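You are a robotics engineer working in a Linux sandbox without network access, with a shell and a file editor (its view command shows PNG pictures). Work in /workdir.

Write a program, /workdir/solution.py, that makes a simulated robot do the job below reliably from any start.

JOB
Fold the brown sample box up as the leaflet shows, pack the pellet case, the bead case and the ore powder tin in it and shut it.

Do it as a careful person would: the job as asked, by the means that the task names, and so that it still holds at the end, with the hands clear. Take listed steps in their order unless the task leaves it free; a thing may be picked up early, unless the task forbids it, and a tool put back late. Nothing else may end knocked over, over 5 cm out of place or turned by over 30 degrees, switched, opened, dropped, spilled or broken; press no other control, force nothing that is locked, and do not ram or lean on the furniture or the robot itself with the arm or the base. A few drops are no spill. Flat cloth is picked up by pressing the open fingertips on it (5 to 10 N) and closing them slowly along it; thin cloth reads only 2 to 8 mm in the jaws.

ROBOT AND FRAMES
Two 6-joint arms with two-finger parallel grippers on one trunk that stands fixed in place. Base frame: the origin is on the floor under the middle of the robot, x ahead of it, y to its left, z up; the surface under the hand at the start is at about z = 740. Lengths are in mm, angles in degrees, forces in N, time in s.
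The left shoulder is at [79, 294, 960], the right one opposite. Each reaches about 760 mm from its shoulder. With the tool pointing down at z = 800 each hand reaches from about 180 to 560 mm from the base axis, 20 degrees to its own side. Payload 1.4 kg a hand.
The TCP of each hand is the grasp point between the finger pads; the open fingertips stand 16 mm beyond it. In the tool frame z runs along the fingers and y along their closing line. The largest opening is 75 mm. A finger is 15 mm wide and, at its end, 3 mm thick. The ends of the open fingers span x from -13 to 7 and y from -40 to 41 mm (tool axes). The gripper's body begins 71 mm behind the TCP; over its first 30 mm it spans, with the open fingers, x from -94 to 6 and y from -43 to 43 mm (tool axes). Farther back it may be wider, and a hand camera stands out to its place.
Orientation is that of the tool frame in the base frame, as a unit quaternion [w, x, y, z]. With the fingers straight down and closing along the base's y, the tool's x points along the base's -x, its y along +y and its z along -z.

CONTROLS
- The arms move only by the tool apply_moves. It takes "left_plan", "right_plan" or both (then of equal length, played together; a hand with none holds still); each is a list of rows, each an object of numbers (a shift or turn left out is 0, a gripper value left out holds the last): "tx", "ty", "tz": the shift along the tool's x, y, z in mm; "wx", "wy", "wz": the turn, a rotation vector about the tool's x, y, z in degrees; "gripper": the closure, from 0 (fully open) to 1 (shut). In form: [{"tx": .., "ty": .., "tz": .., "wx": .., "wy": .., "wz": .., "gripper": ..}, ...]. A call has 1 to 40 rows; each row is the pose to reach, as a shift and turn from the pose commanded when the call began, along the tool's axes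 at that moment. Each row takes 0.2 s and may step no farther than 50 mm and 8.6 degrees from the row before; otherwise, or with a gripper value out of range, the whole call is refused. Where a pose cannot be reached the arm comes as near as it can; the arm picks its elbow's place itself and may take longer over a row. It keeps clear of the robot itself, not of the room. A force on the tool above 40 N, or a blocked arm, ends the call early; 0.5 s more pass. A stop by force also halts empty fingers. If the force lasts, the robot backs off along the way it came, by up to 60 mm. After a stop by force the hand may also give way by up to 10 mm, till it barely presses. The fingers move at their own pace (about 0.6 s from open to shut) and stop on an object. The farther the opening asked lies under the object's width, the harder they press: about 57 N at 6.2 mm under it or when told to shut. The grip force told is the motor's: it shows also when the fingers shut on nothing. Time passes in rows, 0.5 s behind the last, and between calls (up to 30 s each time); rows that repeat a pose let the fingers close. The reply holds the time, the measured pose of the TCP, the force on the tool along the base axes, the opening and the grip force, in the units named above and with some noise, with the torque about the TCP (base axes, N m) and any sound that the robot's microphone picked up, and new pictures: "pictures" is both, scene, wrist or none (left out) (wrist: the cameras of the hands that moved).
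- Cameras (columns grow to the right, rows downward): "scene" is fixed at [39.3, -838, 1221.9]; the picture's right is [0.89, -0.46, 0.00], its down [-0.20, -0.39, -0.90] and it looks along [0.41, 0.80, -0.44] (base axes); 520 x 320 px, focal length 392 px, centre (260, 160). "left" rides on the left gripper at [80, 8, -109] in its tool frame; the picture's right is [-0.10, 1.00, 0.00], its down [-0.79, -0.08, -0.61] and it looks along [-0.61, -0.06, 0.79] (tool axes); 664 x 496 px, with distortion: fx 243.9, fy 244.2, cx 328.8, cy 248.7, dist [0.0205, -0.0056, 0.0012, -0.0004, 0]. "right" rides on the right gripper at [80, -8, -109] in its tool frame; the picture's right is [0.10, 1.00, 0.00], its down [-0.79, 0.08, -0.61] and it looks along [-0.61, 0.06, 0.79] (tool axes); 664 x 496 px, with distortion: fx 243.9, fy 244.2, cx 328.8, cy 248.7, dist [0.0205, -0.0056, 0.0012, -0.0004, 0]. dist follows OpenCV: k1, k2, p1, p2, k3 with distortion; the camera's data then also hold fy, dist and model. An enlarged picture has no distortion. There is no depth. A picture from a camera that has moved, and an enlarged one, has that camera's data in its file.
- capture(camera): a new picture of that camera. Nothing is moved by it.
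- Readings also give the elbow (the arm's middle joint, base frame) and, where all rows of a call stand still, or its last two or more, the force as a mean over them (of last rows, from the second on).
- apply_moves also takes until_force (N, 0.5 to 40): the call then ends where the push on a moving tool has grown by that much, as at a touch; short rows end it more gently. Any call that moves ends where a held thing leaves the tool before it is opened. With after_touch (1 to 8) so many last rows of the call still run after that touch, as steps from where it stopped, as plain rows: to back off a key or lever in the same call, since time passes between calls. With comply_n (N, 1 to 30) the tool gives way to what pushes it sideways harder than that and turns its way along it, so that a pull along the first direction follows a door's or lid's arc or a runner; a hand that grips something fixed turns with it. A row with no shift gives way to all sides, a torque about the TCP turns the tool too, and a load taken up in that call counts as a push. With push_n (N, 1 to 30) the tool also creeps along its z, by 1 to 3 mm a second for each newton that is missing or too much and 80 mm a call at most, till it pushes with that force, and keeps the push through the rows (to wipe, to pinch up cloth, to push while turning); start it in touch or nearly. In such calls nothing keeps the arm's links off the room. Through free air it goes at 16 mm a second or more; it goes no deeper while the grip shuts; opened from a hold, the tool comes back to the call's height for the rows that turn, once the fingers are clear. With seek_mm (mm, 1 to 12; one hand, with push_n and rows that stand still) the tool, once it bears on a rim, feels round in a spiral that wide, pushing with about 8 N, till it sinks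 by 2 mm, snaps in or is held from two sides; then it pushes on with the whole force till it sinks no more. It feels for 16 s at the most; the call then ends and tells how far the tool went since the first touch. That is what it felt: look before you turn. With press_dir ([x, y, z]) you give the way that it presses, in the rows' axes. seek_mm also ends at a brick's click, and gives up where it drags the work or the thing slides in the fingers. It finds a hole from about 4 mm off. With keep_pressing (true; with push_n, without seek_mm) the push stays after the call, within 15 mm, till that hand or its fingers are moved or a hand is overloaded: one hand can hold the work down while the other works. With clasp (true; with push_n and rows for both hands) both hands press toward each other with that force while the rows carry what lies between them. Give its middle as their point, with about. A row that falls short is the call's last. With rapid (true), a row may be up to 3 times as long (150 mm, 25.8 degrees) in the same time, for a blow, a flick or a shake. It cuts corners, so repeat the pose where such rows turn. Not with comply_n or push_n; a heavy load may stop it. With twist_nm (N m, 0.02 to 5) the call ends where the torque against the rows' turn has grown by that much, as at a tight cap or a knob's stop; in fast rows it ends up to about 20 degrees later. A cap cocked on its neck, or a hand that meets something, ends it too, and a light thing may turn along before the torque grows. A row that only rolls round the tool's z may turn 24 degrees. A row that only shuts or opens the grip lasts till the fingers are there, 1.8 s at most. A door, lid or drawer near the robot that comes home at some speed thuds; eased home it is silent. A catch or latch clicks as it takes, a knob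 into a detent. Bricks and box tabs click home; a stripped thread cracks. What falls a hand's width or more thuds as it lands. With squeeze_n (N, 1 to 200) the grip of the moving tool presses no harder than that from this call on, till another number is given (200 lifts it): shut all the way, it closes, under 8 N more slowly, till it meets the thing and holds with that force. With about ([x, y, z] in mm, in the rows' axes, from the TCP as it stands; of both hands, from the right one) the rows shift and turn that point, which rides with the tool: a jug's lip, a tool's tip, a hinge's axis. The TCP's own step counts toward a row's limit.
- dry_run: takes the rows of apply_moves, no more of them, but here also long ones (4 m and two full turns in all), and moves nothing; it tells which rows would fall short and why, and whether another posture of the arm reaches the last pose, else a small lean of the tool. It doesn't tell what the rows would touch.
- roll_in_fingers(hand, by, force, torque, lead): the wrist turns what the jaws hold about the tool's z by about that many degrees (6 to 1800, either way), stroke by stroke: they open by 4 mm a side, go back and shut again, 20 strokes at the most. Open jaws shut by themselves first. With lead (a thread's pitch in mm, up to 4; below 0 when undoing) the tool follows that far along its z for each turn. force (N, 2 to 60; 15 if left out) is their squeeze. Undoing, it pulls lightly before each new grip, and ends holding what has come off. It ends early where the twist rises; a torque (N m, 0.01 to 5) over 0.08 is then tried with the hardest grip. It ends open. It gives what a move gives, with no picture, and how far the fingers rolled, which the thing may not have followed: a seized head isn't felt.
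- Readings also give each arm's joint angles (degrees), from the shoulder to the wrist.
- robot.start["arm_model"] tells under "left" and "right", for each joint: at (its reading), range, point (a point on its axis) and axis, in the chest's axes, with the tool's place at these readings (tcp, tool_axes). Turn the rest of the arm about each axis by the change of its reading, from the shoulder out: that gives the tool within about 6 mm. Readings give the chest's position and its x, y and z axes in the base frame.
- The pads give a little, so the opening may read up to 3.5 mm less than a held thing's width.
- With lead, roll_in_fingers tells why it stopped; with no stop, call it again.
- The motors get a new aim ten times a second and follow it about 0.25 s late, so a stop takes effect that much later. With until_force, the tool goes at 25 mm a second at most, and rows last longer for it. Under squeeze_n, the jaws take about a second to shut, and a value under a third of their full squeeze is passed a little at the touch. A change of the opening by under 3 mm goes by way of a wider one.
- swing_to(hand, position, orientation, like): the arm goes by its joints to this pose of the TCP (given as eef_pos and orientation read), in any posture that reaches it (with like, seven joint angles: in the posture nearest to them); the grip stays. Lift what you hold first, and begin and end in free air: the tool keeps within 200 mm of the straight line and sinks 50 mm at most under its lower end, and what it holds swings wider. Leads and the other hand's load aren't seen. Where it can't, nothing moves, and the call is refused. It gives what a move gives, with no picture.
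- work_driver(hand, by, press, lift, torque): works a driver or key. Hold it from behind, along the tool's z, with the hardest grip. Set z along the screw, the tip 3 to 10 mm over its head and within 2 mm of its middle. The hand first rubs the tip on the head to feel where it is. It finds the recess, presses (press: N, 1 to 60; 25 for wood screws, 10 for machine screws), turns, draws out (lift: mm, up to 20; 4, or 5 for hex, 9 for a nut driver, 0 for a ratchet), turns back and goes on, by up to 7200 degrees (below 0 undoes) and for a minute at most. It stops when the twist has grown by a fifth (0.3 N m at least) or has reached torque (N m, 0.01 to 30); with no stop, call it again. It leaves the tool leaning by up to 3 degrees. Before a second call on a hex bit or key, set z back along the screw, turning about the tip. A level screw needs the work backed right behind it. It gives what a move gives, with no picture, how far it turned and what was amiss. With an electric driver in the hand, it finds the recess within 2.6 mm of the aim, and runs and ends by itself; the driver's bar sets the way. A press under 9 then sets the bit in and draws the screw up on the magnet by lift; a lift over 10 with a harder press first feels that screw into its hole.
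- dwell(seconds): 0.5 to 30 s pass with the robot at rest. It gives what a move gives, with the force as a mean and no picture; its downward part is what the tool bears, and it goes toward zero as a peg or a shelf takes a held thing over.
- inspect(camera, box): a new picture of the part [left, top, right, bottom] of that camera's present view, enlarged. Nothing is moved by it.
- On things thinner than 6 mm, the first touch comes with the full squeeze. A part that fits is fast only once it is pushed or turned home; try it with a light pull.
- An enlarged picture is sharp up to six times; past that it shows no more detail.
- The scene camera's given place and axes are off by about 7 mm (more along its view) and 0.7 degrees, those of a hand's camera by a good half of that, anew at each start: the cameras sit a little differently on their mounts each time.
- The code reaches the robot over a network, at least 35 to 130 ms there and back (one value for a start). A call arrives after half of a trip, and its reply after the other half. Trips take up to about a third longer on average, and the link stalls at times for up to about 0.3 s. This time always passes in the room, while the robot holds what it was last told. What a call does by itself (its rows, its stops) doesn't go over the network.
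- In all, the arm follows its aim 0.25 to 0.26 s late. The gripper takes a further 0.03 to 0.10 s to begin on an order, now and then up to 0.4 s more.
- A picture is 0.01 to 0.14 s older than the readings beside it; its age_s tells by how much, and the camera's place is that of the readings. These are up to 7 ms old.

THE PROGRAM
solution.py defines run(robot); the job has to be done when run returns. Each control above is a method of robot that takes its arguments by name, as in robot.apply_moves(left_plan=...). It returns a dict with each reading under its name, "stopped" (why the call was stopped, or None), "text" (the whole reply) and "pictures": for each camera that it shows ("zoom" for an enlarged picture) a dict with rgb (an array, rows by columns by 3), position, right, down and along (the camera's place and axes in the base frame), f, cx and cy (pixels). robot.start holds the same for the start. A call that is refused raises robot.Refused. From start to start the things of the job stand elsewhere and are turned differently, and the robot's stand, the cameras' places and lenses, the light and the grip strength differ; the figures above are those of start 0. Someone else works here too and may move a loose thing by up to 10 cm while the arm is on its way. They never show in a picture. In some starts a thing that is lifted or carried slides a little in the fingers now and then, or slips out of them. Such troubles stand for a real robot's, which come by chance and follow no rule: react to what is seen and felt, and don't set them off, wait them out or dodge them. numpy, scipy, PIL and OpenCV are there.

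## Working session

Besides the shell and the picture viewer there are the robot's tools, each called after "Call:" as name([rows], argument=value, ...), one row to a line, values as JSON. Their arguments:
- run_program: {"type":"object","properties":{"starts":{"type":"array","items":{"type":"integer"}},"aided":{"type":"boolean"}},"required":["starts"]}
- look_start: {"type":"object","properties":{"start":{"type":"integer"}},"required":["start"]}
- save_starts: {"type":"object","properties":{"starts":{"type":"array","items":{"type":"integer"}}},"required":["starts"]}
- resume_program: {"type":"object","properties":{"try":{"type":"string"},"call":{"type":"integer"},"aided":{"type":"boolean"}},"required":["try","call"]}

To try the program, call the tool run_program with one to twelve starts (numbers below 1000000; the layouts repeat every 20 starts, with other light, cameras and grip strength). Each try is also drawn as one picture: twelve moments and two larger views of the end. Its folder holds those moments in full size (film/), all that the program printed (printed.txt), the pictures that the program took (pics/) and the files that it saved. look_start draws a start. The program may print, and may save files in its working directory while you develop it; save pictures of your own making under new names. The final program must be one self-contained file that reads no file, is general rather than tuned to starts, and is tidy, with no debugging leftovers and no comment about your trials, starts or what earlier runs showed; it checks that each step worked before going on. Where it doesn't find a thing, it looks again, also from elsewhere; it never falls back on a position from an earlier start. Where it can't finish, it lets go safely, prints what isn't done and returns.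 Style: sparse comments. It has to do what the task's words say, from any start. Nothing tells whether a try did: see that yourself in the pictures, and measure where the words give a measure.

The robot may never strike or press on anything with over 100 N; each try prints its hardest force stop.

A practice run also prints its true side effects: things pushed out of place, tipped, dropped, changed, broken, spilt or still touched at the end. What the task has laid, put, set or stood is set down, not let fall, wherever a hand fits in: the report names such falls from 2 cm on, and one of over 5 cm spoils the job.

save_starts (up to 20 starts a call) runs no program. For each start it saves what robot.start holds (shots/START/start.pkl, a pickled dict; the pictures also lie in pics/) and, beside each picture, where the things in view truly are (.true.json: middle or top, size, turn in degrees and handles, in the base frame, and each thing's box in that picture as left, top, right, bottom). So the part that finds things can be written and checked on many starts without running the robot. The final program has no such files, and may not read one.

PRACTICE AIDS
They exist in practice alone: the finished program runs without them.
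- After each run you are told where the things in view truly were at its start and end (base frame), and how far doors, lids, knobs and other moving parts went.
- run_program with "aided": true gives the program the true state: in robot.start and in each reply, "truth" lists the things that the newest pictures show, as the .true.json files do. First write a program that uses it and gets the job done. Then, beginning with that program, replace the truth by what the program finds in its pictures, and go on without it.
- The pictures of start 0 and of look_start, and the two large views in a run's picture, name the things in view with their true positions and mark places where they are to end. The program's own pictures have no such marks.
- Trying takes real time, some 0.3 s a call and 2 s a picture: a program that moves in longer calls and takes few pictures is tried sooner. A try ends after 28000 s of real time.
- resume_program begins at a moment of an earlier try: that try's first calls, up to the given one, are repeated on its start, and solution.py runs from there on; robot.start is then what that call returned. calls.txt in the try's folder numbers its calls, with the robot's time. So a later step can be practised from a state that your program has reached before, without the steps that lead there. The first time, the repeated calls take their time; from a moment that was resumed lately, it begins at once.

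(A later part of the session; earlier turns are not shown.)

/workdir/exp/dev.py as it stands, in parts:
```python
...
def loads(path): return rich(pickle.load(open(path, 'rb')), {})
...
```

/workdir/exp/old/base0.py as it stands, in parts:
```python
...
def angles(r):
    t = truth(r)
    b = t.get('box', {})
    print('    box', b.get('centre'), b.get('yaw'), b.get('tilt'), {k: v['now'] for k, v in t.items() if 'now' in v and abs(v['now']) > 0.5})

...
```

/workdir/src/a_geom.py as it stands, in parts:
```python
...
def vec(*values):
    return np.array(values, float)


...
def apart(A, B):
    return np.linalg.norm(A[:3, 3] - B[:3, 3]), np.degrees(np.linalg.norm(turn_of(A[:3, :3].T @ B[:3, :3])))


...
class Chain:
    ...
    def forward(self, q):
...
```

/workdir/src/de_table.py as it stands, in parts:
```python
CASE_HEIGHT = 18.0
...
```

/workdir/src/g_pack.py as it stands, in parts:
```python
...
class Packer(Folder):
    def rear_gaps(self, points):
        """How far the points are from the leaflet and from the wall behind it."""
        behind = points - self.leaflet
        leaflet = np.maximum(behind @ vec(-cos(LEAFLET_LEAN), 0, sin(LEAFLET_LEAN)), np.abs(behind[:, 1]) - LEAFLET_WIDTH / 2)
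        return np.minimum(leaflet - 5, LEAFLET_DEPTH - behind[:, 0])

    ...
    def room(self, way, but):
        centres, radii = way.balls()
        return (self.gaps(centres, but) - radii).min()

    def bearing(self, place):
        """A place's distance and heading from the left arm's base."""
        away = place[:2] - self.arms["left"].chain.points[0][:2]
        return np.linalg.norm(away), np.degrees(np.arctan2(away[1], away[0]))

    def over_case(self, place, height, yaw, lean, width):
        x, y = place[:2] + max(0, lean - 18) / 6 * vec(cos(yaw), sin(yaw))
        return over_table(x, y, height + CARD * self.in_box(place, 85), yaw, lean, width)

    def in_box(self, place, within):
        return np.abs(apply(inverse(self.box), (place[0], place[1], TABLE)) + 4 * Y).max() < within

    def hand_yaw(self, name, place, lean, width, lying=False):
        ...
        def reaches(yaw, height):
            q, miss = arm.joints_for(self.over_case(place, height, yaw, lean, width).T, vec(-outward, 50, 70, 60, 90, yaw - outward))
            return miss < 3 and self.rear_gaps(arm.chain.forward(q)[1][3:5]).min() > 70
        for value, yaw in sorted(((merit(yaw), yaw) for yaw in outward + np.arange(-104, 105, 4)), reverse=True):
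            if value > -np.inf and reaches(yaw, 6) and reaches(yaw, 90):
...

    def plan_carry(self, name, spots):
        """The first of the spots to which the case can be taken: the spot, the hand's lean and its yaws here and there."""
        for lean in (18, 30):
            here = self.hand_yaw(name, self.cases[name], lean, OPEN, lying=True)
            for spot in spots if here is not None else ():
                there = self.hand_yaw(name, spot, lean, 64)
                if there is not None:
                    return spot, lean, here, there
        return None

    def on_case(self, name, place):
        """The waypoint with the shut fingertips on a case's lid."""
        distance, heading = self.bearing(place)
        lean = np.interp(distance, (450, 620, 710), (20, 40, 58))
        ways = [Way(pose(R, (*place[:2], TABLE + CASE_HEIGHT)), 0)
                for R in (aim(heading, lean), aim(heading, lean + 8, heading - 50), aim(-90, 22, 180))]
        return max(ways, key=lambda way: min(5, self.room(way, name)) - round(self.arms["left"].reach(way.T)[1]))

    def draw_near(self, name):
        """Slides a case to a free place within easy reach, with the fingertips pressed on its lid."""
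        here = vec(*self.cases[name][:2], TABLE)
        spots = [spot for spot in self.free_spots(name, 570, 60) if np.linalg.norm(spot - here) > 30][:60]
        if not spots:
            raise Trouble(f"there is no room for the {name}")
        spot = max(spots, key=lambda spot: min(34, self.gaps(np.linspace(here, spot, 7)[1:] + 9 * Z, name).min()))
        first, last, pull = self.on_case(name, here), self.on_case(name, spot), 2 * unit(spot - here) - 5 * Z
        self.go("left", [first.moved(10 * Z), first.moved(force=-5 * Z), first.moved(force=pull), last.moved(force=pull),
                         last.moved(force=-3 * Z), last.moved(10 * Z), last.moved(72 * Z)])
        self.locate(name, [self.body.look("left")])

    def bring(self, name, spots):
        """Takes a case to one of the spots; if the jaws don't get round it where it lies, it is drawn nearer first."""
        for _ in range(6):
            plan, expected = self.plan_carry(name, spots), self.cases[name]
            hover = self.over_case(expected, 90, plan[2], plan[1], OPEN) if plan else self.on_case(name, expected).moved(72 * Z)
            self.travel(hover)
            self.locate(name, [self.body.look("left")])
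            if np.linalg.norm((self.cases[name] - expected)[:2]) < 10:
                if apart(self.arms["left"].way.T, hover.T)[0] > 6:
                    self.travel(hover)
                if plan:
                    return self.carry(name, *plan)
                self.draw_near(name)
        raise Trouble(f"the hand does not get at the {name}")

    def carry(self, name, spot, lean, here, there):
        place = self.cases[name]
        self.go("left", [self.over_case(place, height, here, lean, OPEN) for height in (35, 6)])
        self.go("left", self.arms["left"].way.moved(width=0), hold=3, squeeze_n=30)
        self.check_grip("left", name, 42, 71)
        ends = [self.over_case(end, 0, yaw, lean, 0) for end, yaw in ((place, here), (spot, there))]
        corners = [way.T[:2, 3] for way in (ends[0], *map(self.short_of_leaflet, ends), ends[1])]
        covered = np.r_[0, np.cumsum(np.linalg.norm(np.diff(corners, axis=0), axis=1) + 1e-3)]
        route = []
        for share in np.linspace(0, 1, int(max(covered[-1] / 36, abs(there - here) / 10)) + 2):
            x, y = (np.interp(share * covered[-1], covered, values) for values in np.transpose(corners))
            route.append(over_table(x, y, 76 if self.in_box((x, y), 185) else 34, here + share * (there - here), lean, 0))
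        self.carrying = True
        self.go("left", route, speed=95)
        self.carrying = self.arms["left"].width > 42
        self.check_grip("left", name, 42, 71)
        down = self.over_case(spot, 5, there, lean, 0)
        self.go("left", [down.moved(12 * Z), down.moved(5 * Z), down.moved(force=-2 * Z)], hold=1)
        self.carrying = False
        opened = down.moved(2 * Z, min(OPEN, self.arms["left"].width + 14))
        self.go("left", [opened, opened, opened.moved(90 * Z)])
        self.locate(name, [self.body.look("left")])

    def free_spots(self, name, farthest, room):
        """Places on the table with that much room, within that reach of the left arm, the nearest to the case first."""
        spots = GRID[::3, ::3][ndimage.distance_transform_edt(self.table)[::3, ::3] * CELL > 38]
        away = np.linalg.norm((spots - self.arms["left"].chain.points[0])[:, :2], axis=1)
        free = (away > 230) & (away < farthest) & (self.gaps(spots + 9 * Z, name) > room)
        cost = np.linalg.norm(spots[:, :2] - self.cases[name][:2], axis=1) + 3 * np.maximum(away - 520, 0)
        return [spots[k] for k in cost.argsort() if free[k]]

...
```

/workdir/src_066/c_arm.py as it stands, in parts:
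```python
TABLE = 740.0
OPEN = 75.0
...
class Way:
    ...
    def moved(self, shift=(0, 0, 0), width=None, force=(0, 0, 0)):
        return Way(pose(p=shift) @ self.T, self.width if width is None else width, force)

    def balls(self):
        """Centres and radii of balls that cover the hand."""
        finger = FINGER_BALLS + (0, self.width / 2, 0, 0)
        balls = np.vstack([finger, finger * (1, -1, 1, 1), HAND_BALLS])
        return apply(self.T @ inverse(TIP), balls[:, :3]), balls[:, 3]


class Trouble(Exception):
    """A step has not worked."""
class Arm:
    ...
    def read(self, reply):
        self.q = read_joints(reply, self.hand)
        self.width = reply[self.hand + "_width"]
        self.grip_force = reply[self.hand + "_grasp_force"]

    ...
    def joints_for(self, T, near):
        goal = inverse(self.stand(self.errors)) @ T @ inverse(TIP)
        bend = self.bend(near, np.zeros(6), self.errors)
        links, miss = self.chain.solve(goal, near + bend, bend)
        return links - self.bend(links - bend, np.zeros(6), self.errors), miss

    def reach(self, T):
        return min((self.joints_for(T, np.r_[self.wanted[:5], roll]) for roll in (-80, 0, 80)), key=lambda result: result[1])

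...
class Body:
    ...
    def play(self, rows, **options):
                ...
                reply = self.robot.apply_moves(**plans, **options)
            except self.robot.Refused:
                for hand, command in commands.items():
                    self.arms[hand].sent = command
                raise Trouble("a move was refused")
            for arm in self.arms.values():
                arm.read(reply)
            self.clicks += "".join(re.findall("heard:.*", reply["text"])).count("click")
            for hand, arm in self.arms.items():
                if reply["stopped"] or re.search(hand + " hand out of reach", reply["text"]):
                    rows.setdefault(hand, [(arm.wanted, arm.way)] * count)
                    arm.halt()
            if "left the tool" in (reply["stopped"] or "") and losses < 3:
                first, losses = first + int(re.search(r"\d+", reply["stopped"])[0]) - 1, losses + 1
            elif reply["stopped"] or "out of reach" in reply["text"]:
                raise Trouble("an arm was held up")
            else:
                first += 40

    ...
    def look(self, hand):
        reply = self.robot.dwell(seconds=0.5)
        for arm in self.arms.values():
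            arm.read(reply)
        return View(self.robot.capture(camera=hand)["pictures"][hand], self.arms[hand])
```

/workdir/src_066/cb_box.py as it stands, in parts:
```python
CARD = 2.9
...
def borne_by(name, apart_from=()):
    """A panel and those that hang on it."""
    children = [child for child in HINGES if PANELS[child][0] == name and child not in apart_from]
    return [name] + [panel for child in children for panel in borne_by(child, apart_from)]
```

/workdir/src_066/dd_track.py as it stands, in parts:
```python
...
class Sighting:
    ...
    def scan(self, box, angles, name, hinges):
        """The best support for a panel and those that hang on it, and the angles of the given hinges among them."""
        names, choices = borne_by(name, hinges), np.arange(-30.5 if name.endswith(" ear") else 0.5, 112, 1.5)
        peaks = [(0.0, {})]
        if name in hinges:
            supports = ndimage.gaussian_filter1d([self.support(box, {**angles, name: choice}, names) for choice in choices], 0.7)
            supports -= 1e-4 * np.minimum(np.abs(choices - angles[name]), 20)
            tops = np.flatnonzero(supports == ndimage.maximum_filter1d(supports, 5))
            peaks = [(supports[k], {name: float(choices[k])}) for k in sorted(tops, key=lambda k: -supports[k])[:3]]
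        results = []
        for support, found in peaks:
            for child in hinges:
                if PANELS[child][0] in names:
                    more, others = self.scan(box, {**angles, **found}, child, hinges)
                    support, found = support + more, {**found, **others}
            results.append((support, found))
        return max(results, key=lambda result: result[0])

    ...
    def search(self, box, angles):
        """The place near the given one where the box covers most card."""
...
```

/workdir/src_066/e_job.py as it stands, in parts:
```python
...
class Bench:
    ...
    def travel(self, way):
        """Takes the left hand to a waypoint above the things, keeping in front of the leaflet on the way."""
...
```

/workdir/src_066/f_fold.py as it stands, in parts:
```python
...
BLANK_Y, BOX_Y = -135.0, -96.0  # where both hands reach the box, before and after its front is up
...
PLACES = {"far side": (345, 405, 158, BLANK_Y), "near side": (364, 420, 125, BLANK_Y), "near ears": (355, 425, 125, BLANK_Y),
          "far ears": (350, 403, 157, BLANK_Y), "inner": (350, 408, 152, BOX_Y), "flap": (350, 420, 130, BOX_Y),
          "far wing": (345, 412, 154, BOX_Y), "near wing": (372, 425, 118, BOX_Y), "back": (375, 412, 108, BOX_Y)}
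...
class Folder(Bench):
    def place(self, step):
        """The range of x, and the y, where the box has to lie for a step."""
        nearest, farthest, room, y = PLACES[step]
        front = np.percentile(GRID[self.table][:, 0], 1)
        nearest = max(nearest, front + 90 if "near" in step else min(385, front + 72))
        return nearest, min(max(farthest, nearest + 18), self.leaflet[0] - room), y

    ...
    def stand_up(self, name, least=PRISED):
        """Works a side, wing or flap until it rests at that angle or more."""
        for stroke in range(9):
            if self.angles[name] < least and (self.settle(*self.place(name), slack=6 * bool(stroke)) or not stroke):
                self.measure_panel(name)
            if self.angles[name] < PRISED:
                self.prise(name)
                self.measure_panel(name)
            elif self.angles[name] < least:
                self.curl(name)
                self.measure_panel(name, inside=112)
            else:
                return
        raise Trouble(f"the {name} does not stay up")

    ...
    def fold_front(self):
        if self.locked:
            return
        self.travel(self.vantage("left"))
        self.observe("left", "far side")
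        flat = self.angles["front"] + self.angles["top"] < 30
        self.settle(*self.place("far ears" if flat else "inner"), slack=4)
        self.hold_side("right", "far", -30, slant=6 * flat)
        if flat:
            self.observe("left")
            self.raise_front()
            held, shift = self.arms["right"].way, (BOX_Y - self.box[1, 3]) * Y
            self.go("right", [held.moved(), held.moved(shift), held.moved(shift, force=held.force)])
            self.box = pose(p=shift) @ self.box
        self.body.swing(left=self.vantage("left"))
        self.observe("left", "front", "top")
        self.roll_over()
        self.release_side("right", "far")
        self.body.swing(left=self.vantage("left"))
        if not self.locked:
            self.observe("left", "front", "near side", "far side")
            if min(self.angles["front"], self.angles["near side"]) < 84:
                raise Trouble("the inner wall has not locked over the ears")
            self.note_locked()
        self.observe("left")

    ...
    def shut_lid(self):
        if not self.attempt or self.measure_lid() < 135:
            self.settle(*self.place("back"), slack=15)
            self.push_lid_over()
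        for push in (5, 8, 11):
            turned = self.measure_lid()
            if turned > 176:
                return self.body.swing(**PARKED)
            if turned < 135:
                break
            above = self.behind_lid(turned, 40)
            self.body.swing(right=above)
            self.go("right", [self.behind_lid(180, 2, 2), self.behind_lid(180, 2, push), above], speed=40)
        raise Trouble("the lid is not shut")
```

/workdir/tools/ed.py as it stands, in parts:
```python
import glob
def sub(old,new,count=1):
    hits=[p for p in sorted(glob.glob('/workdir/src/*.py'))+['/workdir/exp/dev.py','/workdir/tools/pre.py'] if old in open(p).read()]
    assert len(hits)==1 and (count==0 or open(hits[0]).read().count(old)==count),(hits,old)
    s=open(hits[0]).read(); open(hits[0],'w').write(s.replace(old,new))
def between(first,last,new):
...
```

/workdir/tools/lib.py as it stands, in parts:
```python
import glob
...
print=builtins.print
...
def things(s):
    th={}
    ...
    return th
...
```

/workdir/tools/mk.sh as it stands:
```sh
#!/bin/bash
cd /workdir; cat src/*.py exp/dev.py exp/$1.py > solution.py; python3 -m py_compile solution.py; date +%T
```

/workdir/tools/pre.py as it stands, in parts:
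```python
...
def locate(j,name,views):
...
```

```bash
cd /workdir && PYTHONPATH=tools python3 - <<'EOF'
from ed import *
sub('''            for hand, arm in self.arms.items():
                if reply["stopped"] or re.search(hand + " hand out of reach", reply["text"]):
''','''            short = max(map(float, re.findall(r"short by ([\\d.]+) mm", reply["text"])), default=0) > 10 and "out of reach" in reply["text"]
            for hand, arm in self.arms.items():
                if reply["stopped"] or (short and hand + " hand out of reach" in reply["text"]):
''')
sub('''elif reply["stopped"] or "out of reach" in reply["text"]:''','''elif reply["stopped"] or short:''')
sub('"inner": (350, 408, 152, BOX_Y)','"inner": (350, 408, 143, BOX_Y)')
sub('''            held, shift = self.arms["right"].way, (BOX_Y - self.box[1, 3]) * Y
''','''            held, shift = self.arms["right"].way, vec(max(0, PLACES["inner"][0] + 4 - self.box[0, 3]), BOX_Y - self.box[1, 3], 0)
''')
sub('''        names, choices = borne_by(name, hinges), np.arange(-30.5 if name.endswith(" ear") else 0.5, 112, 1.5)
''','''        most = 70 if name in ("top", "inner") and angles["front"] < 80 else 112
        names, choices = borne_by(name, hinges), np.arange(-30.5 if name.endswith(" ear") else 0.5, most, 1.5)
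''')
sub('''            return miss < 3 and self.rear_gaps(arm.chain.forward(q)[1][3:5]).min() > 70
''','''            return miss < 1 + height / 20 and self.rear_gaps(arm.chain.forward(q)[1][3:5]).min() > 70
''')
sub('''    def plan_carry(self, name, spots):''','''    def plan_carry(self, name, spots, leans):''')
sub('for lean in (18, 30):','for lean in leans:')
sub('lean = np.interp(distance, (450, 620, 710), (20, 40, 58))','lean = np.interp(distance, (450, 620, 660, 710), (20, 38, 42, 52))')
between('    def draw_near(self, name):','        spot = max(spots','''    def draw_near(self, name, spots):
        """Slides a case to one of the spots, with the fingertips pressed on its lid."""
        here = vec(*self.cases[name][:2], TABLE)
''')
between('    def bring(self, name, spots):','    def carry(','''    def bring(self, name, spots):
        """Takes a case to one of the spots, if need be by way of a place within easy reach."""
        for _ in range(6):
            direct, expected = self.plan_carry(name, spots, (18, 30)), self.cases[name]
            handy = [spot for spot in self.free_spots(name, 540, 60 - 3 * self.attempt) if np.linalg.norm((spot - expected)[:2]) > 30][:60]
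            if not direct and not handy:
                raise Trouble(f"there is no room for the {name}")
            plan = direct or self.plan_carry(name, handy, (30, 44))
            hover = self.over_case(expected, 90, plan[2], plan[1], OPEN) if plan else self.on_case(name, expected).moved(72 * Z)
            self.travel(hover)
            self.locate(name, [self.body.look("left")])
            if np.linalg.norm((self.cases[name] - expected)[:2]) < 10:
                if apart(self.arms["left"].way.T, hover.T)[0] > 6:
                    self.travel(hover)
                if plan:
                    self.carry(name, *plan)
                else:
                    self.draw_near(name, handy)
                if direct:
                    return
        raise Trouble(f"the hand does not get at the {name}")

''')
sub('3 * np.maximum(away - 520, 0)','3 * np.maximum(away - 490, 0)')
EOF
(python3 tools/pre.py 0,1,2,3,4,5,6,7,8,9 > /tmp/a.txt 2>&1 & python3 tools/pre.py 10,11,12,13,14,15,16,17,18,19 > /tmp/b.txt 2>&1; wait); cat /tmp/a.txt /tmp/b.txt | grep -v "calls" | sed -E 's/ (case|powder tin)//; s/\.[0-9]?//g; s/ +/ /g; s/lean //' | tr '\n' ' ' | sed 's/layout/\n/g'
```

```text
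 0 [ 557 -135 740 ] 220 300  pellet -> [357 -65 115] 18  bead -> [ 393 -132 37] 18  ore -> [431 -64 105] 30   
 1 [ 510 -140 740] 170 295  pellet -> [346 -65 118] 18  bead -> [ 382 -132 36] 18  ore -> [418 -65 40] 18  far wing prise>straddle:50 leaflet 5; far wing stand_up>prise:71 leaflet 5 
 2 [ 562 -180 740 ] 220 250  pellet -> [435 170 70] 18  ore -> [495 110 66] 18  pellet -> [357 -65 115] 18  bead -> [ 393 -132 37] 18  ore -> [429 -65 41] 18   
 3 [ 655 -140 740] 315 295  pellet -> [362 -65 115] 18  bead -> [ 398 -132 38] 18  ore -> [436 -64 105] 30   
 4 [ 657 -140 740 ] 315 300  pellet -> [362 -65 115] 18  DRAW bead [540 215 132]  bead -> [ 398 -132 38] 18  ore -> [434 -65 41] 18   
 5 [ 657 -185 740 ] 315 245  pellet -> [510 125 68] 18  pellet -> [362 -65 115] 18  bead -> [544 199 82] 44  bead -> [ 398 -132 38] 18  ore -> [436 -64 105] 30   
 6 [ 507 -135 740 ] 175 300  pellet -> [344 -65 118 ] 18  bead -> [ 382 -133 52] 30  ore -> [416 -65 40] 18   
 7 [ 557 -280 740 ] 220 150  pellet -> [255 110 -2] 18  bead -> [495 110 66] 18  ore -> [556 49 63] 30  pellet -> [357 -65 115] 18  bead -> [ 393 -132 37] 18  ore -> [429 -65 41] 18   
 8 [ 657 -185 740 ] 310 250  pellet -> [480 170 72] 18  pellet -> [361 -65 115] 18  bead -> [ 397 -132 38] 18  ore -> [434 -64 105] 30   
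 9 [ 560 -235 740] 220 200  pellet -> [300 140 32] 18  bead -> [480 125 67] 18  ore -> [540 65 67] 18  pellet -> [357 -65 115] 18  bead -> [ 393 -132 37] 18  ore -> [429 -65 41] 18   
 10 [ 557 -135 740 ] 220 295  pellet -> [357 -65 115] 18  bead -> [ 393 -132 37] 18  ore -> [429 -65 41] 18  ore powde bring>carry:117 leaflet 5 
 11 [ 647 -315 740 ] 315 200  bead -> [510 155 52] 18  ore -> [585 125 83] 18  pellet -> [362 -65 115] 18  bead -> [ 398 -132 38] 18  ore -> [434 -65 41] 18   
 12 [ 612 -260 740 ] 270 200  pellet -> [525 65 27] 18  bead -> [601 79 67] 30  pellet -> [357 -65 115] 18  bead -> [ 395 -133 49] 30  ore -> [429 -65 41] 18   
 13 [ 507 -230 740 ] 170 200  pellet -> [465 110 64] 18  pellet -> [344 -65 118 ] 18  bead -> [ 382 -133 52] 30  ore -> [416 -65 40] 18   
 14 [ 605 -235 740] 265 200  bead -> [300 140 32] 18  ore -> [510 95 65] 18  pellet -> [438 142 118] 44  pellet -> [357 -65 115] 18  bead -> [ 393 -132 37] 18  ore -> [429 -65 41] 18   
 15 [ 607 -135 740 ] 265 295  pellet -> [357 -65 115] 18  bead -> [ 393 -132 37] 18  ore -> [429 -65 41] 18   
 16 [ 507 -230 740 ] 195 200  bead -> [495 80 63] 18  ore -> [465 155 70] 18  pellet -> [344 -65 117] 18  bead -> [ 380 -132 36] 18  ore -> [416 -65 40] 18   
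 17 [ 510 -140 740] 170 295  pellet -> [346 -65 118] 18  bead -> [ 382 -132 36] 18  ore -> [419 -63 136] 30  far wing prise>straddle:50 leaflet 4; far wing stand_up>prise:71 leaflet 4 
 18 [ 557 -185 740 ] 220 250  pellet -> [357 -65 115] 18  bead -> [ 393 -132 37] 18  ore -> [429 -65 41] 18   
 19 [ 612 -280 740 ] 265 155  pellet -> [495 110 66] 18  bead -> [555 65 64] 18  pellet -> [357 -65 115] 18  bead -> [ 393 -132 37] 18  ore -> [499 78 67] 44  ore -> [429 -65 41] 18   
```

```bash
cd /workdir && cat > /tmp/t.py <<'EOF'
exec(open('/workdir/tools/lib.py').read())
job=loads('/workdir/runs/066_start24/state_369.pkl'); a=job.arms['left']
for x in (700,732,760,785):
  p=vec(x,200,-48); o=job.bearing(p)[1]; out=[]
  for lean in (44,48,52):
    for h in (6,60,90):
        w=job.over_case(p,h,o-10,lean,75); q,m=a.joints_for(w.T,vec(-o,50,70,60,90,0)); out.append(f'{lean}/{h}: {q[2]:.0f} m{m:.1f}')
  print(x,*out,sep=' | ')
print(job.plan_carry('bead case',job.free_spots('bead case',540,60)[:60],(44,)))
for lean in (44,48,52):
    c,r=job.over_case(p,6,0,lean,75).balls(); print(lean,(c[:,2]-r-TABLE)[[0,-2]], job.room(job.over_case(vec(732,200,-48),6,-18,lean,75),'bead case'))
EOF
python3 /tmp/t.py
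```

```text
700 | 44/6: 51 m0.0 | 44/60: 49 m0.0 | 44/90: 45 m0.0 | 48/6: 60 m0.0 | 48/60: 58 m0.0 | 48/90: 56 m0.0 | 52/6: 66 m0.0 | 52/60: 66 m0.0 | 52/90: 64 m0.0
732 | 44/6: 34 m3.5 | 44/60: 34 m4.2 | 44/90: 34 m5.2 | 48/6: 36 m0.0 | 48/60: 34 m0.2 | 48/90: 34 m1.2 | 52/6: 48 m0.0 | 52/60: 47 m0.0 | 52/90: 44 m0.0
760 | 44/6: 34 m12.2 | 44/60: 34 m12.2 | 44/90: 34 m13.0 | 48/6: 34 m8.3 | 48/60: 34 m8.3 | 48/90: 34 m9.0 | 52/6: 34 m4.5 | 52/60: 34 m4.4 | 52/90: 34 m5.1
785 | 44/6: 34 m21.4 | 44/60: 34 m20.5 | 44/90: 34 m20.9 | 48/6: 34 m17.6 | 48/60: 34 m16.6 | 48/90: 34 m17.0 | 52/6: 34 m14.0 | 52/60: 34 m12.8 | 52/90: 34 m13.1
None
44 [ 3.1 18.7] 30.682269679579804
48 [2.8 7.6] 37.57055058774722
52 [ 2.5 -3.6] 44.48374587142234
```

```bash
cd /workdir && PYTHONPATH=tools python3 - <<'EOF'
from ed import *
sub('handy, (30, 44))','handy, (30, 40, 48))')
EOF
python3 tools/sum.py 066 2>&1 | cut -c1-420 | head -60
```

```text
066_start21 
 clear_room #20 t30 504.5 -120. 740. ]: slide, 
 raise_sides #55 t101: FS=0, FS=16, FS=74, slide, NS=1, NS=17, NS=71, 
 fold_ears #110 t216: NFE=0, NFE=76, NS=71, NFE=74(48) NBE=-0, NBE=88, NS=70 NFE=74(59), slide, FBE=-1, FBE=88, FS=74, FFE=-1, FFE=78, FS=74, 
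 fold_front #184 t349: FS=74, fold_, front=46 top=19 FFE=78(86), <#210 roll_over:1300 >>  ["left hand out of reach, approached as far as the arm can: row 13 (row 13: the arm would meet the robot's body; short by 7.0 > <PRINT  an arm was held up.> 
 fold_front #212 t406: top=16(24) FS=74!#215 s0.77 d1.2 e[1, ... <PRINT  an arm was held up.> 
 fold_front #253 t496: inner=103(-0) FS=74!#256 s0.74 d1.2 e ... <PRINT  an arm was held up.> 
 fold_front #267 t527: front=36(51) FS=74, front=36(42) top= ... <PRINT  an arm was held up.> 
 fold_front #297 t594: FS=74!#300 s0.76 d1.2 e[1, 0, 0], fro ... <PRINT  an arm was held up.> 
 fold_front #320 t646: top=17(25) FS=74!#323 s0.77 d1.1 e[1,
066_start22 
 clear_room #20 t29 552.5 -175. 740. ]: pell, pell, ore, ore, slide, 
 raise_sides #77 t135: FS=0, FS=17, FS=74, NS=6(1), NS=8, NS=22, NS=70, 
 fold_ears #131 t250: NFE=-0, NFE=76, NS=70, NFE=75(49) NBE=0, NBE=88, NS=70 NFE=75(58), FBE=-1, FBE=89, FS=74, FFE=-1 NFE=75(59), FFE=77, FS=74, 
 fold_front #196 t362: FS=74, fold_, front=46 top=20 FFE=78(87), fold_, 
 raise_lid_rim #234 t445: flap=0, flap=17, flap=73, FW=0, FW=18, FW=73, FW=94, NW=1, NW=8, NW=22, NW=70, NW=93, 
 raise_back #323 t631: raise, back=35 lid=-1, 
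 pack #339 t675: pell, pell[-33, 36], pack, bead, bead[2, -36], pack, ore, ore[35, 33], pack, pell[-32, 32], bead[4, -36], ore[36, 32], 
 shut_lid #382 t756: back=90 lid=89(94) flap=73(86), measu, <PRINT The box is folded, packed and shut.> <END 08:35:51>
066_start24 
 clear_room #20 t28 662.5 -130. 740. ]: slide, slide, 
 raise_sides #64 t114: FS=0, FS=17, FS=74, slide, NS=1, NS=18, NS=70, 
 fold_ears #119 t224: NFE=0, NFE=75, NS=70, slide, NFE=74(43) NBE=-0, NBE=88, NS=69 NFE=74(58), slide, FBE=-1, FBE=88, FS=74, FFE=-1, FFE=76, FS=74, 
 fold_front #200 t370: FS=74, fold_, front=46 top=15(20) FFE=78(86), fold_, 
 raise_lid_rim #238 t451: flap=0, flap=17, flap=73, FW=1, FW=18, FW=72, FW=93, slide, NW=1, NW=18, NW=70, NW=92, 
 raise_back #328 t635: slide, raise, back=26 lid=-5, 
 pack #352 t695: pell, pell[-36, 36], pack, bead, bead, bead, bead, bead, <#384 draw_near:1539 >> row 14 (left hand): passed its limit at 40 N > <PRINT  an arm was held up.> 
 pack #386 t763: bead, <#392 draw_near:1539 >> row 14 (left  ... <PRINT  an arm was held up.> 
 pack #394 t776: bead, bead, bead, bead, bead[-3, -33], pack
 shut_lid #436 t849: back=89 lid=94 flap=72(86), lid=89(94), <PRINT The box is folded, packed and shut.> <END 08:37:27>
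066_start27 
 clear_room #20 t30 529.5 -275. 740. ]: pell, pell, bead, <#39 carry:1578 >> row 10 (left hand): passed its limit at 40 N > <PRINT  an arm was held up.> <#41 rise:941 >> row 5 (left hand): passed its limit at 40 N > <#42 rise:941 >> row 5 (left hand): passed its limit at 40 N > <#43 rise:941 >> row 4 (left hand): passed its limi ... <PRINT  an arm was held up.> <#41 rise:941 >> row 5 (left hand): passe
 clear_room #43 t84 529.5 -275. 740. ]: <#44 rise:941 >> row ... <PRINT  an arm was held up.> <#46 rise:941 >> row 4 (left hand): passe
 clear_room #48 t92 529.5 -275. 740. ]: bead, bead, <#72 car
 raise_sides #125 t242: slide, FS=0, FS=17, FS=73, slide, NS=7(1), NS=17, NS=71, 
 fold_ears #189 t374: NFE=0, NFE=76, NS=71, NFE=77(46) NBE=-0, NBE=88, NS=69 NFE=77(58), FBE=-1, FBE=89, FS=74, FFE=-1 NFE=77(59), FFE=76, FS=74, 
 fold_front #254 t489: FS=74, fold_, front=46 top=20 FFE=79(86), fold_, 
 raise_lid_rim #292 t575: flap=0, flap=17, flap=74, slide, FW=1, FW=0, FW=5, FW=20, FW=73, slide, FW=73, FW=94, slide, NW=1, NW=8, NW=24, NW=70, NW=93, 
 raise_back #430 t862: raise, back=25 lid=-1, 
 pack #446 t906: pell, pell[-33, 36], pack, bead, bead[3, -37], pack, ore, ore!#492 e[12, -5], ore[34, 33], pack, pell[-34, 32], bead[2, -34], ore[32, 30], 
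 shut_lid #504 t1019: back=44 lid=18(34), <PRINT  the lid is not shut.> 
 shut_lid #519 t1061: back=45, back=89 lid=94 flap=72(85), l ... <PRINT The box is folded, packed and shut.> <END 08:42:38>
066_start28 
 clear_room #20 t32 647.5 -175. 740. ]: pell, pell, slide, 
 raise_sides #65 t116: FS=0, FS=16, FS=73, NS=1, NS=18, NS=71, 
 fold_ears #111 t210: slide, NFE=0, NFE=77, NS=71, NFE=77(51) NBE=-0, NBE=88, NS=71 NFE=77(59), slide, FBE=-1, FBE=88 NFE=77(60), FS=74, FFE=-1, FFE=80(75), FS=74, 
 fold_front #194 t354: FS=74, fold_, front=46 top=18 FFE=79(86), fold_, 
 raise_lid_rim #232 t435: flap=0, flap=17, flap=73, slide, FW=1, FW=18, FW=73, FW=94, slide, NW=1, NW=18, NW=70, NW=93, 
 raise_back #331 t636: slide, raise, back=28 lid=-5, 
 pack #357 t700: pell, pell[-34, 35], pack, bead, bead[1, -39]!#380 e[2, -7], pack, ore, ore[38, 34], pack, pell[-33, 31], bead[-1, -34], ore[37, 34], 
 shut_lid #399 t779: back=89 lid=94 flap=72(86), lid=89(94), <PRINT The box is folded, packed and shut.> <END 08:36:10>
066_start29 
 clear_room #20 t32 545.5 -215. 740. ]: pell!#23 e[-13, -1], pell!#30 e[-14, -1], bead!#33 e[-7, -1], bead!#40 e[-11, -6], slide, slide, 
 raise_sides #84 t149: FS=0, FS=8, FS=23, FS=74, NS=1, NS=8, NS=17, NS=70, 
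 fold_ears #146 t272: NFE=0, NFE=76, NS=70, NFE=77(45) NBE=-0, NBE=88, NS=70 NFE=77(58), FBE=-1, FBE=88, FS=74, FFE=-1, FFE=77, FS=74, 
 fold_front #211 t380: FS=74, NFE=77(59), front=46 top=20 FFE=79(87), fold_, 
 raise_lid_rim #257 t478: flap=0, flap=18, flap=73, FW=0, FW=18, FW=30, FW=62, FW=66, FW=66, slide, FW=66, FW=92, slide, NW=1, NW=6, NW=10, NW=24, NW=70, NW=92, 
 raise_back #391 t750: raise, back=25 lid=-2, 
 pack #407 t793: pell!#410 e[-13, 0], pell[-34, 39], pack, bead!#423 e[-11, -4], bead[-1, -34], pack, ore!#437 e[-9, 6], ore[37, 32], pack, pell[-33, 35], bead[-1, -34], ore[36, 31], 
 shut_lid #449 t867: back=89 lid=94 flap=72(86), lid=89(94), <PRINT The box is folded, packed and shut.> <END 08:37:58>
```

```bash
cd /workdir && grep -h "measure_lid:143[3-5] r" runs/066*/out.txt | cut -d']' -f3 | tr '\n' ';'; echo; grep -E "FW=" runs/066_start29/out.txt | head -8 | cut -c1-120; awk '/FW=62/{f=1} f{print; if(++n>8) exit}' runs/066_start29/all.txt | cut -c1-140;  awk '/FW=18/{f=1} f{print; if(++n>9) exit}' runs/066_start29/all.txt | cut -c1-140; echo; awk '/FW=73/{f=1} f{print; if(++n>7) exit}' runs/066_start27/all.txt | cut -c1-140; echo; awk '/FW=73/{f=1} f{print; if(++n>7) exit}' runs/066_start28/all.txt | cut -c1-140
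```

```text
  s0.95 d1.4 lid=88(94);  s0.95 d1.4 lid=89(94);  s0.93 d1.3 lid=91(94);  s0.92 d1.4 lid=89(94);  s0.95 d1.4 lid=89(94);  s0.97 d1.4 lid=89(94);  s0.99 d1.4 lid=91(94);  s0.91 d1.3 lid=90(94);  s0.99 d1.4 lid=89(94);  s0.95 d1.4 lid=90(94);
#283 t532 measure_panel:1177 r [ 382.1 -101.5    1.5] e [ 9.1 11.5  2.5]  s0.98 d1.4 FW=1(0)
#291 t547 measure_panel:1177 r [ 380.6 -100.8    0.7] e [ 8.6 11.2  2.7]  s0.98 d1.4 FW=15(18)
#299 t562 measure_panel:1177 r [377.8 -99.3  -0.3] e [ 7.8 11.7  2.7]  s0.98 d1.4 FW=27(30)
#307 t578 measure_panel:1177 r [376.7 -97.9  -1.3] e [ 7.7 12.1  2.7]  s0.98 d1.4 FW=60(62)
#314 t596 measure_panel:1177 r [369.6 -95.   -5.5] e [ 7.6 10.   2.5]  s0.97 d1.6 FW=66(66)
#317 t600 measure_panel:1177 r [369.3 -94.2  -5.5] e [ 7.3 10.8  2.5]  s0.97 d1.4 FW=64(66)
#330 t622 measure_panel:1177 r [369.9 -96.8  -2.8] e [ 6.9 12.2  2.2]  s0.97 d1.4 FW=64(66)
#337 t642 measure_panel:1177 r [370.4 -96.3  -3.9] e [ 7.4 10.7  2.1]  s0.96 d1.6 FW=92(92)
```

```bash
cd /workdir && python3 tools/sum.py 066 2>&1 | sed -n '61,$p' | grep -E "^066|raise_sides|raise_lid_rim|raise_back|fold_front" | cut -c1-260
```

```text
066_start31 
 raise_sides #86 t156: slide, FS=0, FS=7, FS=21, FS=73, slide, NS=1, NS=18, NS=70, 
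 fold_front #231 t430: FS=74, NFE=75(59), front=46 top=18 FFE=80(86), fold_, 
 raise_lid_rim #274 t522: flap=0, flap=18, flap=73, FW=0, FW=17, FW=74, FW=94, slide, NW=1, NW=18, NW=70, NW=92, 
 raise_back #365 t712: raise, back=26 lid=-2, 
066_start32 
 raise_sides #77 t149: FS=0, FS=17, FS=74, NS=1, <#108 prise:1150 >> row 12 (right hand): passed its limit at 40 N > <PRINT  an arm was held up.> 
 raise_sides #110 t219: NS=11(6), NS=19, NS=70, 
 fold_front #198 t369: FS=74, fold_, front=46 top=20 FFE=78(86), fold_, 
 raise_lid_rim #240 t459: flap=0, flap=18, flap=74, FW=1, FW=17, FW=28, FW=71, slide, FW=71, FW=92, slide, NW=1, NW=7, NW=20, NW=70, NW=92, 
 raise_back #360 t702: raise, back=27 lid=-4, 
066_start33 
 raise_sides #66 t118: slide, FS=0, FS=17, FS=74, slide, NS=1, NS=18, NS=70, 
 fold_front #203 t373: FS=74, fold_, front=45 top=21, fold_, 
 raise_lid_rim #241 t454: slide, flap=0, flap=18, flap=73, slide, FW=1, FW=18, FW=73, FW=93, slide, NW=1, NW=18, NW=70, NW=92, 
 raise_back #349 t674: slide, raise, back=25 lid=-1, 
066_start37 
 raise_sides #55 t98: FS=0, FS=16, FS=74, slide, NS=7(1), NS=12(7), NS=17, NS=71, 
 fold_front #192 t349: FS=74, fold_, front=46 top=21 FFE=78(86), fold_, 
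 raise_lid_rim #235 t440: flap=0, flap=18, flap=73, slide, FW=1, FW=18, FW=73, FW=93, slide, NW=1, NW=9, NW=20, NW=70, NW=93, 
 raise_back #342 t657: raise, back=26 lid=-4, 
066_start38 
 raise_sides #60 t116: FS=0, FS=17, FS=74, NS=9(1), NS=18, NS=71, 
 fold_front #171 t328: FS=74, fold_, front=46 top=19 FFE=78(86), fold_, 
 raise_lid_rim #209 t412: flap=0, flap=17, flap=73, FW=1, FW=18, FW=73, FW=94, slide, NW=1, NW=18, NW=70, NW=92, 
 raise_back #300 t604: raise, back=28 lid=-4, 
066_start40 
 raise_sides #54 t101: FS=0, FS=17, FS=74, NS=8(1), NS=9, NS=24, NS=70, 
 fold_front #173 t325: FS=74, fold_, front=46 top=21 FFE=78(86), fold_, 
 raise_lid_rim #212 t409: flap=0, flap=18, flap=73, FW=0, FW=18, FW=73, FW=94, NW=1, NW=9, NW=22, NW=70, NW=93, 
 raise_back #301 t598: raise, back=28 lid=-3, 
```

```bash
cd /workdir && f(){ grep -E "^#($2) " runs/066_start$1/all.txt | cut -d' ' -f1,3- | sed -E 's/ +/ /g; s/ft .*//' | cut -c1-130; echo; }; f 29 "29[2-6]|30[0-4]|30[89]|31[01]"; grep -n "FW=7[0-9]" runs/066_start27/out.txt | cut -c1-100;  grep -B2 "curl" runs/066_start27/all.txt | head -4| cut -d' ' -f1,3- | sed -E 's/ +/ /g; s/ft .*//'; echo; grep -B2 "curl" runs/066_start28/all.txt | head -4| cut -d' ' -f1,3- | sed -E 's/ +/ /g; s/ft .*//'
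```

```text
#292 straddle:1127 r [ 101.3 -241.3 13.7] e [-0.2 -0.3 1.2] r0 F [-0. -0. -1.] w 60.5 g 0 
#293 straddle:1128 r [ 101.6 -240.6 1.7] e [ 0.1 0.4 -0.7] r1 F [-0. -0. -2.] w 60.5 g 0 
#294 prise:1149 r [ 97.7 -241. 1.8] e [-0.9 0. -0.7] r0 F [-0. -0. -8.] w 49.3 g 5 
#295 prise:1150 r [ 92.4 -239.9 16. ] e [-2.5 1.1 -1.6] r0 F [ -0. -1. -11.] w 39.0 g 13 
#296 prise:1153 r [ 103.9 -241.7 69.9] e [-1.7 -0.7 -0.1] r0 F [-0. 0. 1.] w 73.9 g 0 
#300 straddle:1127 r [ 96.1 -241.5 11.1] e [-3.8 -0.5 -1.4] r0 F [-0. -0. -1.] w 56.3 g 0 
#301 straddle:1128 r [ 94.9 -240.9 0.6] e [-4.9 0.1 -1.9] r1 F [ 0. -0. -3.] w 56.3 g 0 
#302 prise:1149 r [ 94.8 -239.5 1.6] e [-2. 1.5 -1. ] r0 F [-0. -0. -9.] w 41.6 g 4 
#303 prise:1150 r [ 78.3 -240.9 3.6] e [-15.3 0.1 -12.8] r4 F [-0. -0. -9.] w 4.8 g 18 
#304 prise:1153 r [ 105. -240.7 69.7] e [-0.6 0.3 -0.3] r0 F [-0. 0. -0.] w 74.2 g 0 
#308 straddle:1127 r [ 75.4 -241.4 13.4] e [-0.8 -0.4 -0.2] r0 F [-0. -0. -2.] w 74.2 g 0 
#309 straddle:1128 r [ 66. -241.2 3.2] e [-0.3 -0.2 -0.4] r0 F [-0. -0. -3.] w 74.2 g 0 
#310 curl:1170 r [ 48.8 -238.8 3.9] e [11.3 2.2 1. ] r3 F [ -2. 0. -19.] w 18.2 g 10 
#311 curl:1171 r [ 81.4 -239.6 69. ] e [ 0.2 1.4 -1. ] r1 F [-0. 0. 2.] w 73.9 g 0 

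71:#363 t718 measure_panel:1177 r [335.9 -98.3  -2. ] e [-23.1  -2.3  -1. ]  s0.97 d1.4 FW=72(73)
73:#376 t743 measure_panel:1177 r [358.  -96.5  -0.6] e [-23.   -2.5  -0.6]  s0.97 d1.5 FW=72(73)
#377 straddle:1127 r [ 67.2 -241.3 14.3] e [-0.7 -0.3 0.6] r0 F [ 0. -1. -1.] w 74.4 g 0 
#378 straddle:1128 r [ 55.7 -240.4 2.6] e [-2.1 0.6 -1. ] r0 F [ 0. -1. -3.] w 74.4 g 0 
#379 curl:1170 r [ 31.6 -239.3 2.6] e [-1.6 1.7 -0.3] r0 F [ -1. -0. -21.] w 25.1 g 1 
#380 curl:1171 r [ 71.4 -241. 68.8] e [-1.5 -0. -1.2] r1 F [-0. 1. 1.] w 74.1 g 0 

#286 straddle:1127 r [ 66.4 -240.6 14. ] e [-1.4 0.4 0.3] r0 F [ 0. -1. -2.] w 73.9 g 0 
#287 straddle:1128 r [ 56. -242.1 2.6] e [-1.8 -1.1 -0.9] r0 F [ 0. -0. -2.] w 73.9 g 0 
#288 curl:1170 r [ 33. -239.8 4.7] e [-0.2 1.2 1.8] r0 F [ -1. -1. -22.] w 24.6 g 0 
#289 curl:1171 r [ 73. -240.8 68.6] e [ 0.1 0.2 -1.4] r0 F [-0. 1. 2.] w 73.7 g 0 
```

```bash
cd /workdir && PYTHONPATH=tools python3 - <<'EOF'
from ed import *
sub('if turned > 176:','if turned > 175:')
sub('for stroke in range(9):','for stroke in range(12):')
sub('''            handy = [spot for spot in self.free_spots(name, 540, 60 - 3 * self.attempt) if np.linalg.norm((spot - expected)[:2]) > 30][:60]
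''','''            handy = [spot for spot in self.free_spots(name, 540, 60 - 3 * self.attempt) if np.linalg.norm((spot - expected)[:2]) > 30][:60]
            handy = spots if self.locked and self.in_box(expected, 85) else handy
''')
sub('(*place[:2], TABLE + CASE_HEIGHT)), 0)','(*place[:2], TABLE + CASE_HEIGHT + CARD * self.in_box(place, 85))), 0)')
EOF
python3 tools/pre.py 4,14 | cut -c1-200; tools/mk.sh full
```

```text
layout 4 [ 657.5 -140.   740. ] 315.0 300.0
    pellet case -> [362.5 -65.  115.7] lean 18
    bead case -> [544.9 214.1  80. ] lean 48
    bead case -> [ 398.5 -132.    38.1] lean 18
    ore powder tin -> [434.5 -65.   41.8] lean 18
   t [19, 40, 67, 160, 272, 347, 512, 568, 646, 697] calls 261 pics 72
   
layout 14 [ 605. -235.  740.] 265.0 200.0
    bead case -> [300.  140.   32.3] lean 18
    ore powder tin -> [510.   95.   65.5] lean 18
    pellet case -> [438.2 141.8 118.9] lean 40
    pellet case -> [357.5 -65.  115.2] lean 18
    bead case -> [ 393.5 -132.    37.7] lean 18
    ore powder tin -> [429.5 -65.   41.3] lean 18
   t [23, 72, 99, 177, 271, 347, 495, 551, 624, 675] calls 253 pics 73
   
08:48:59
```

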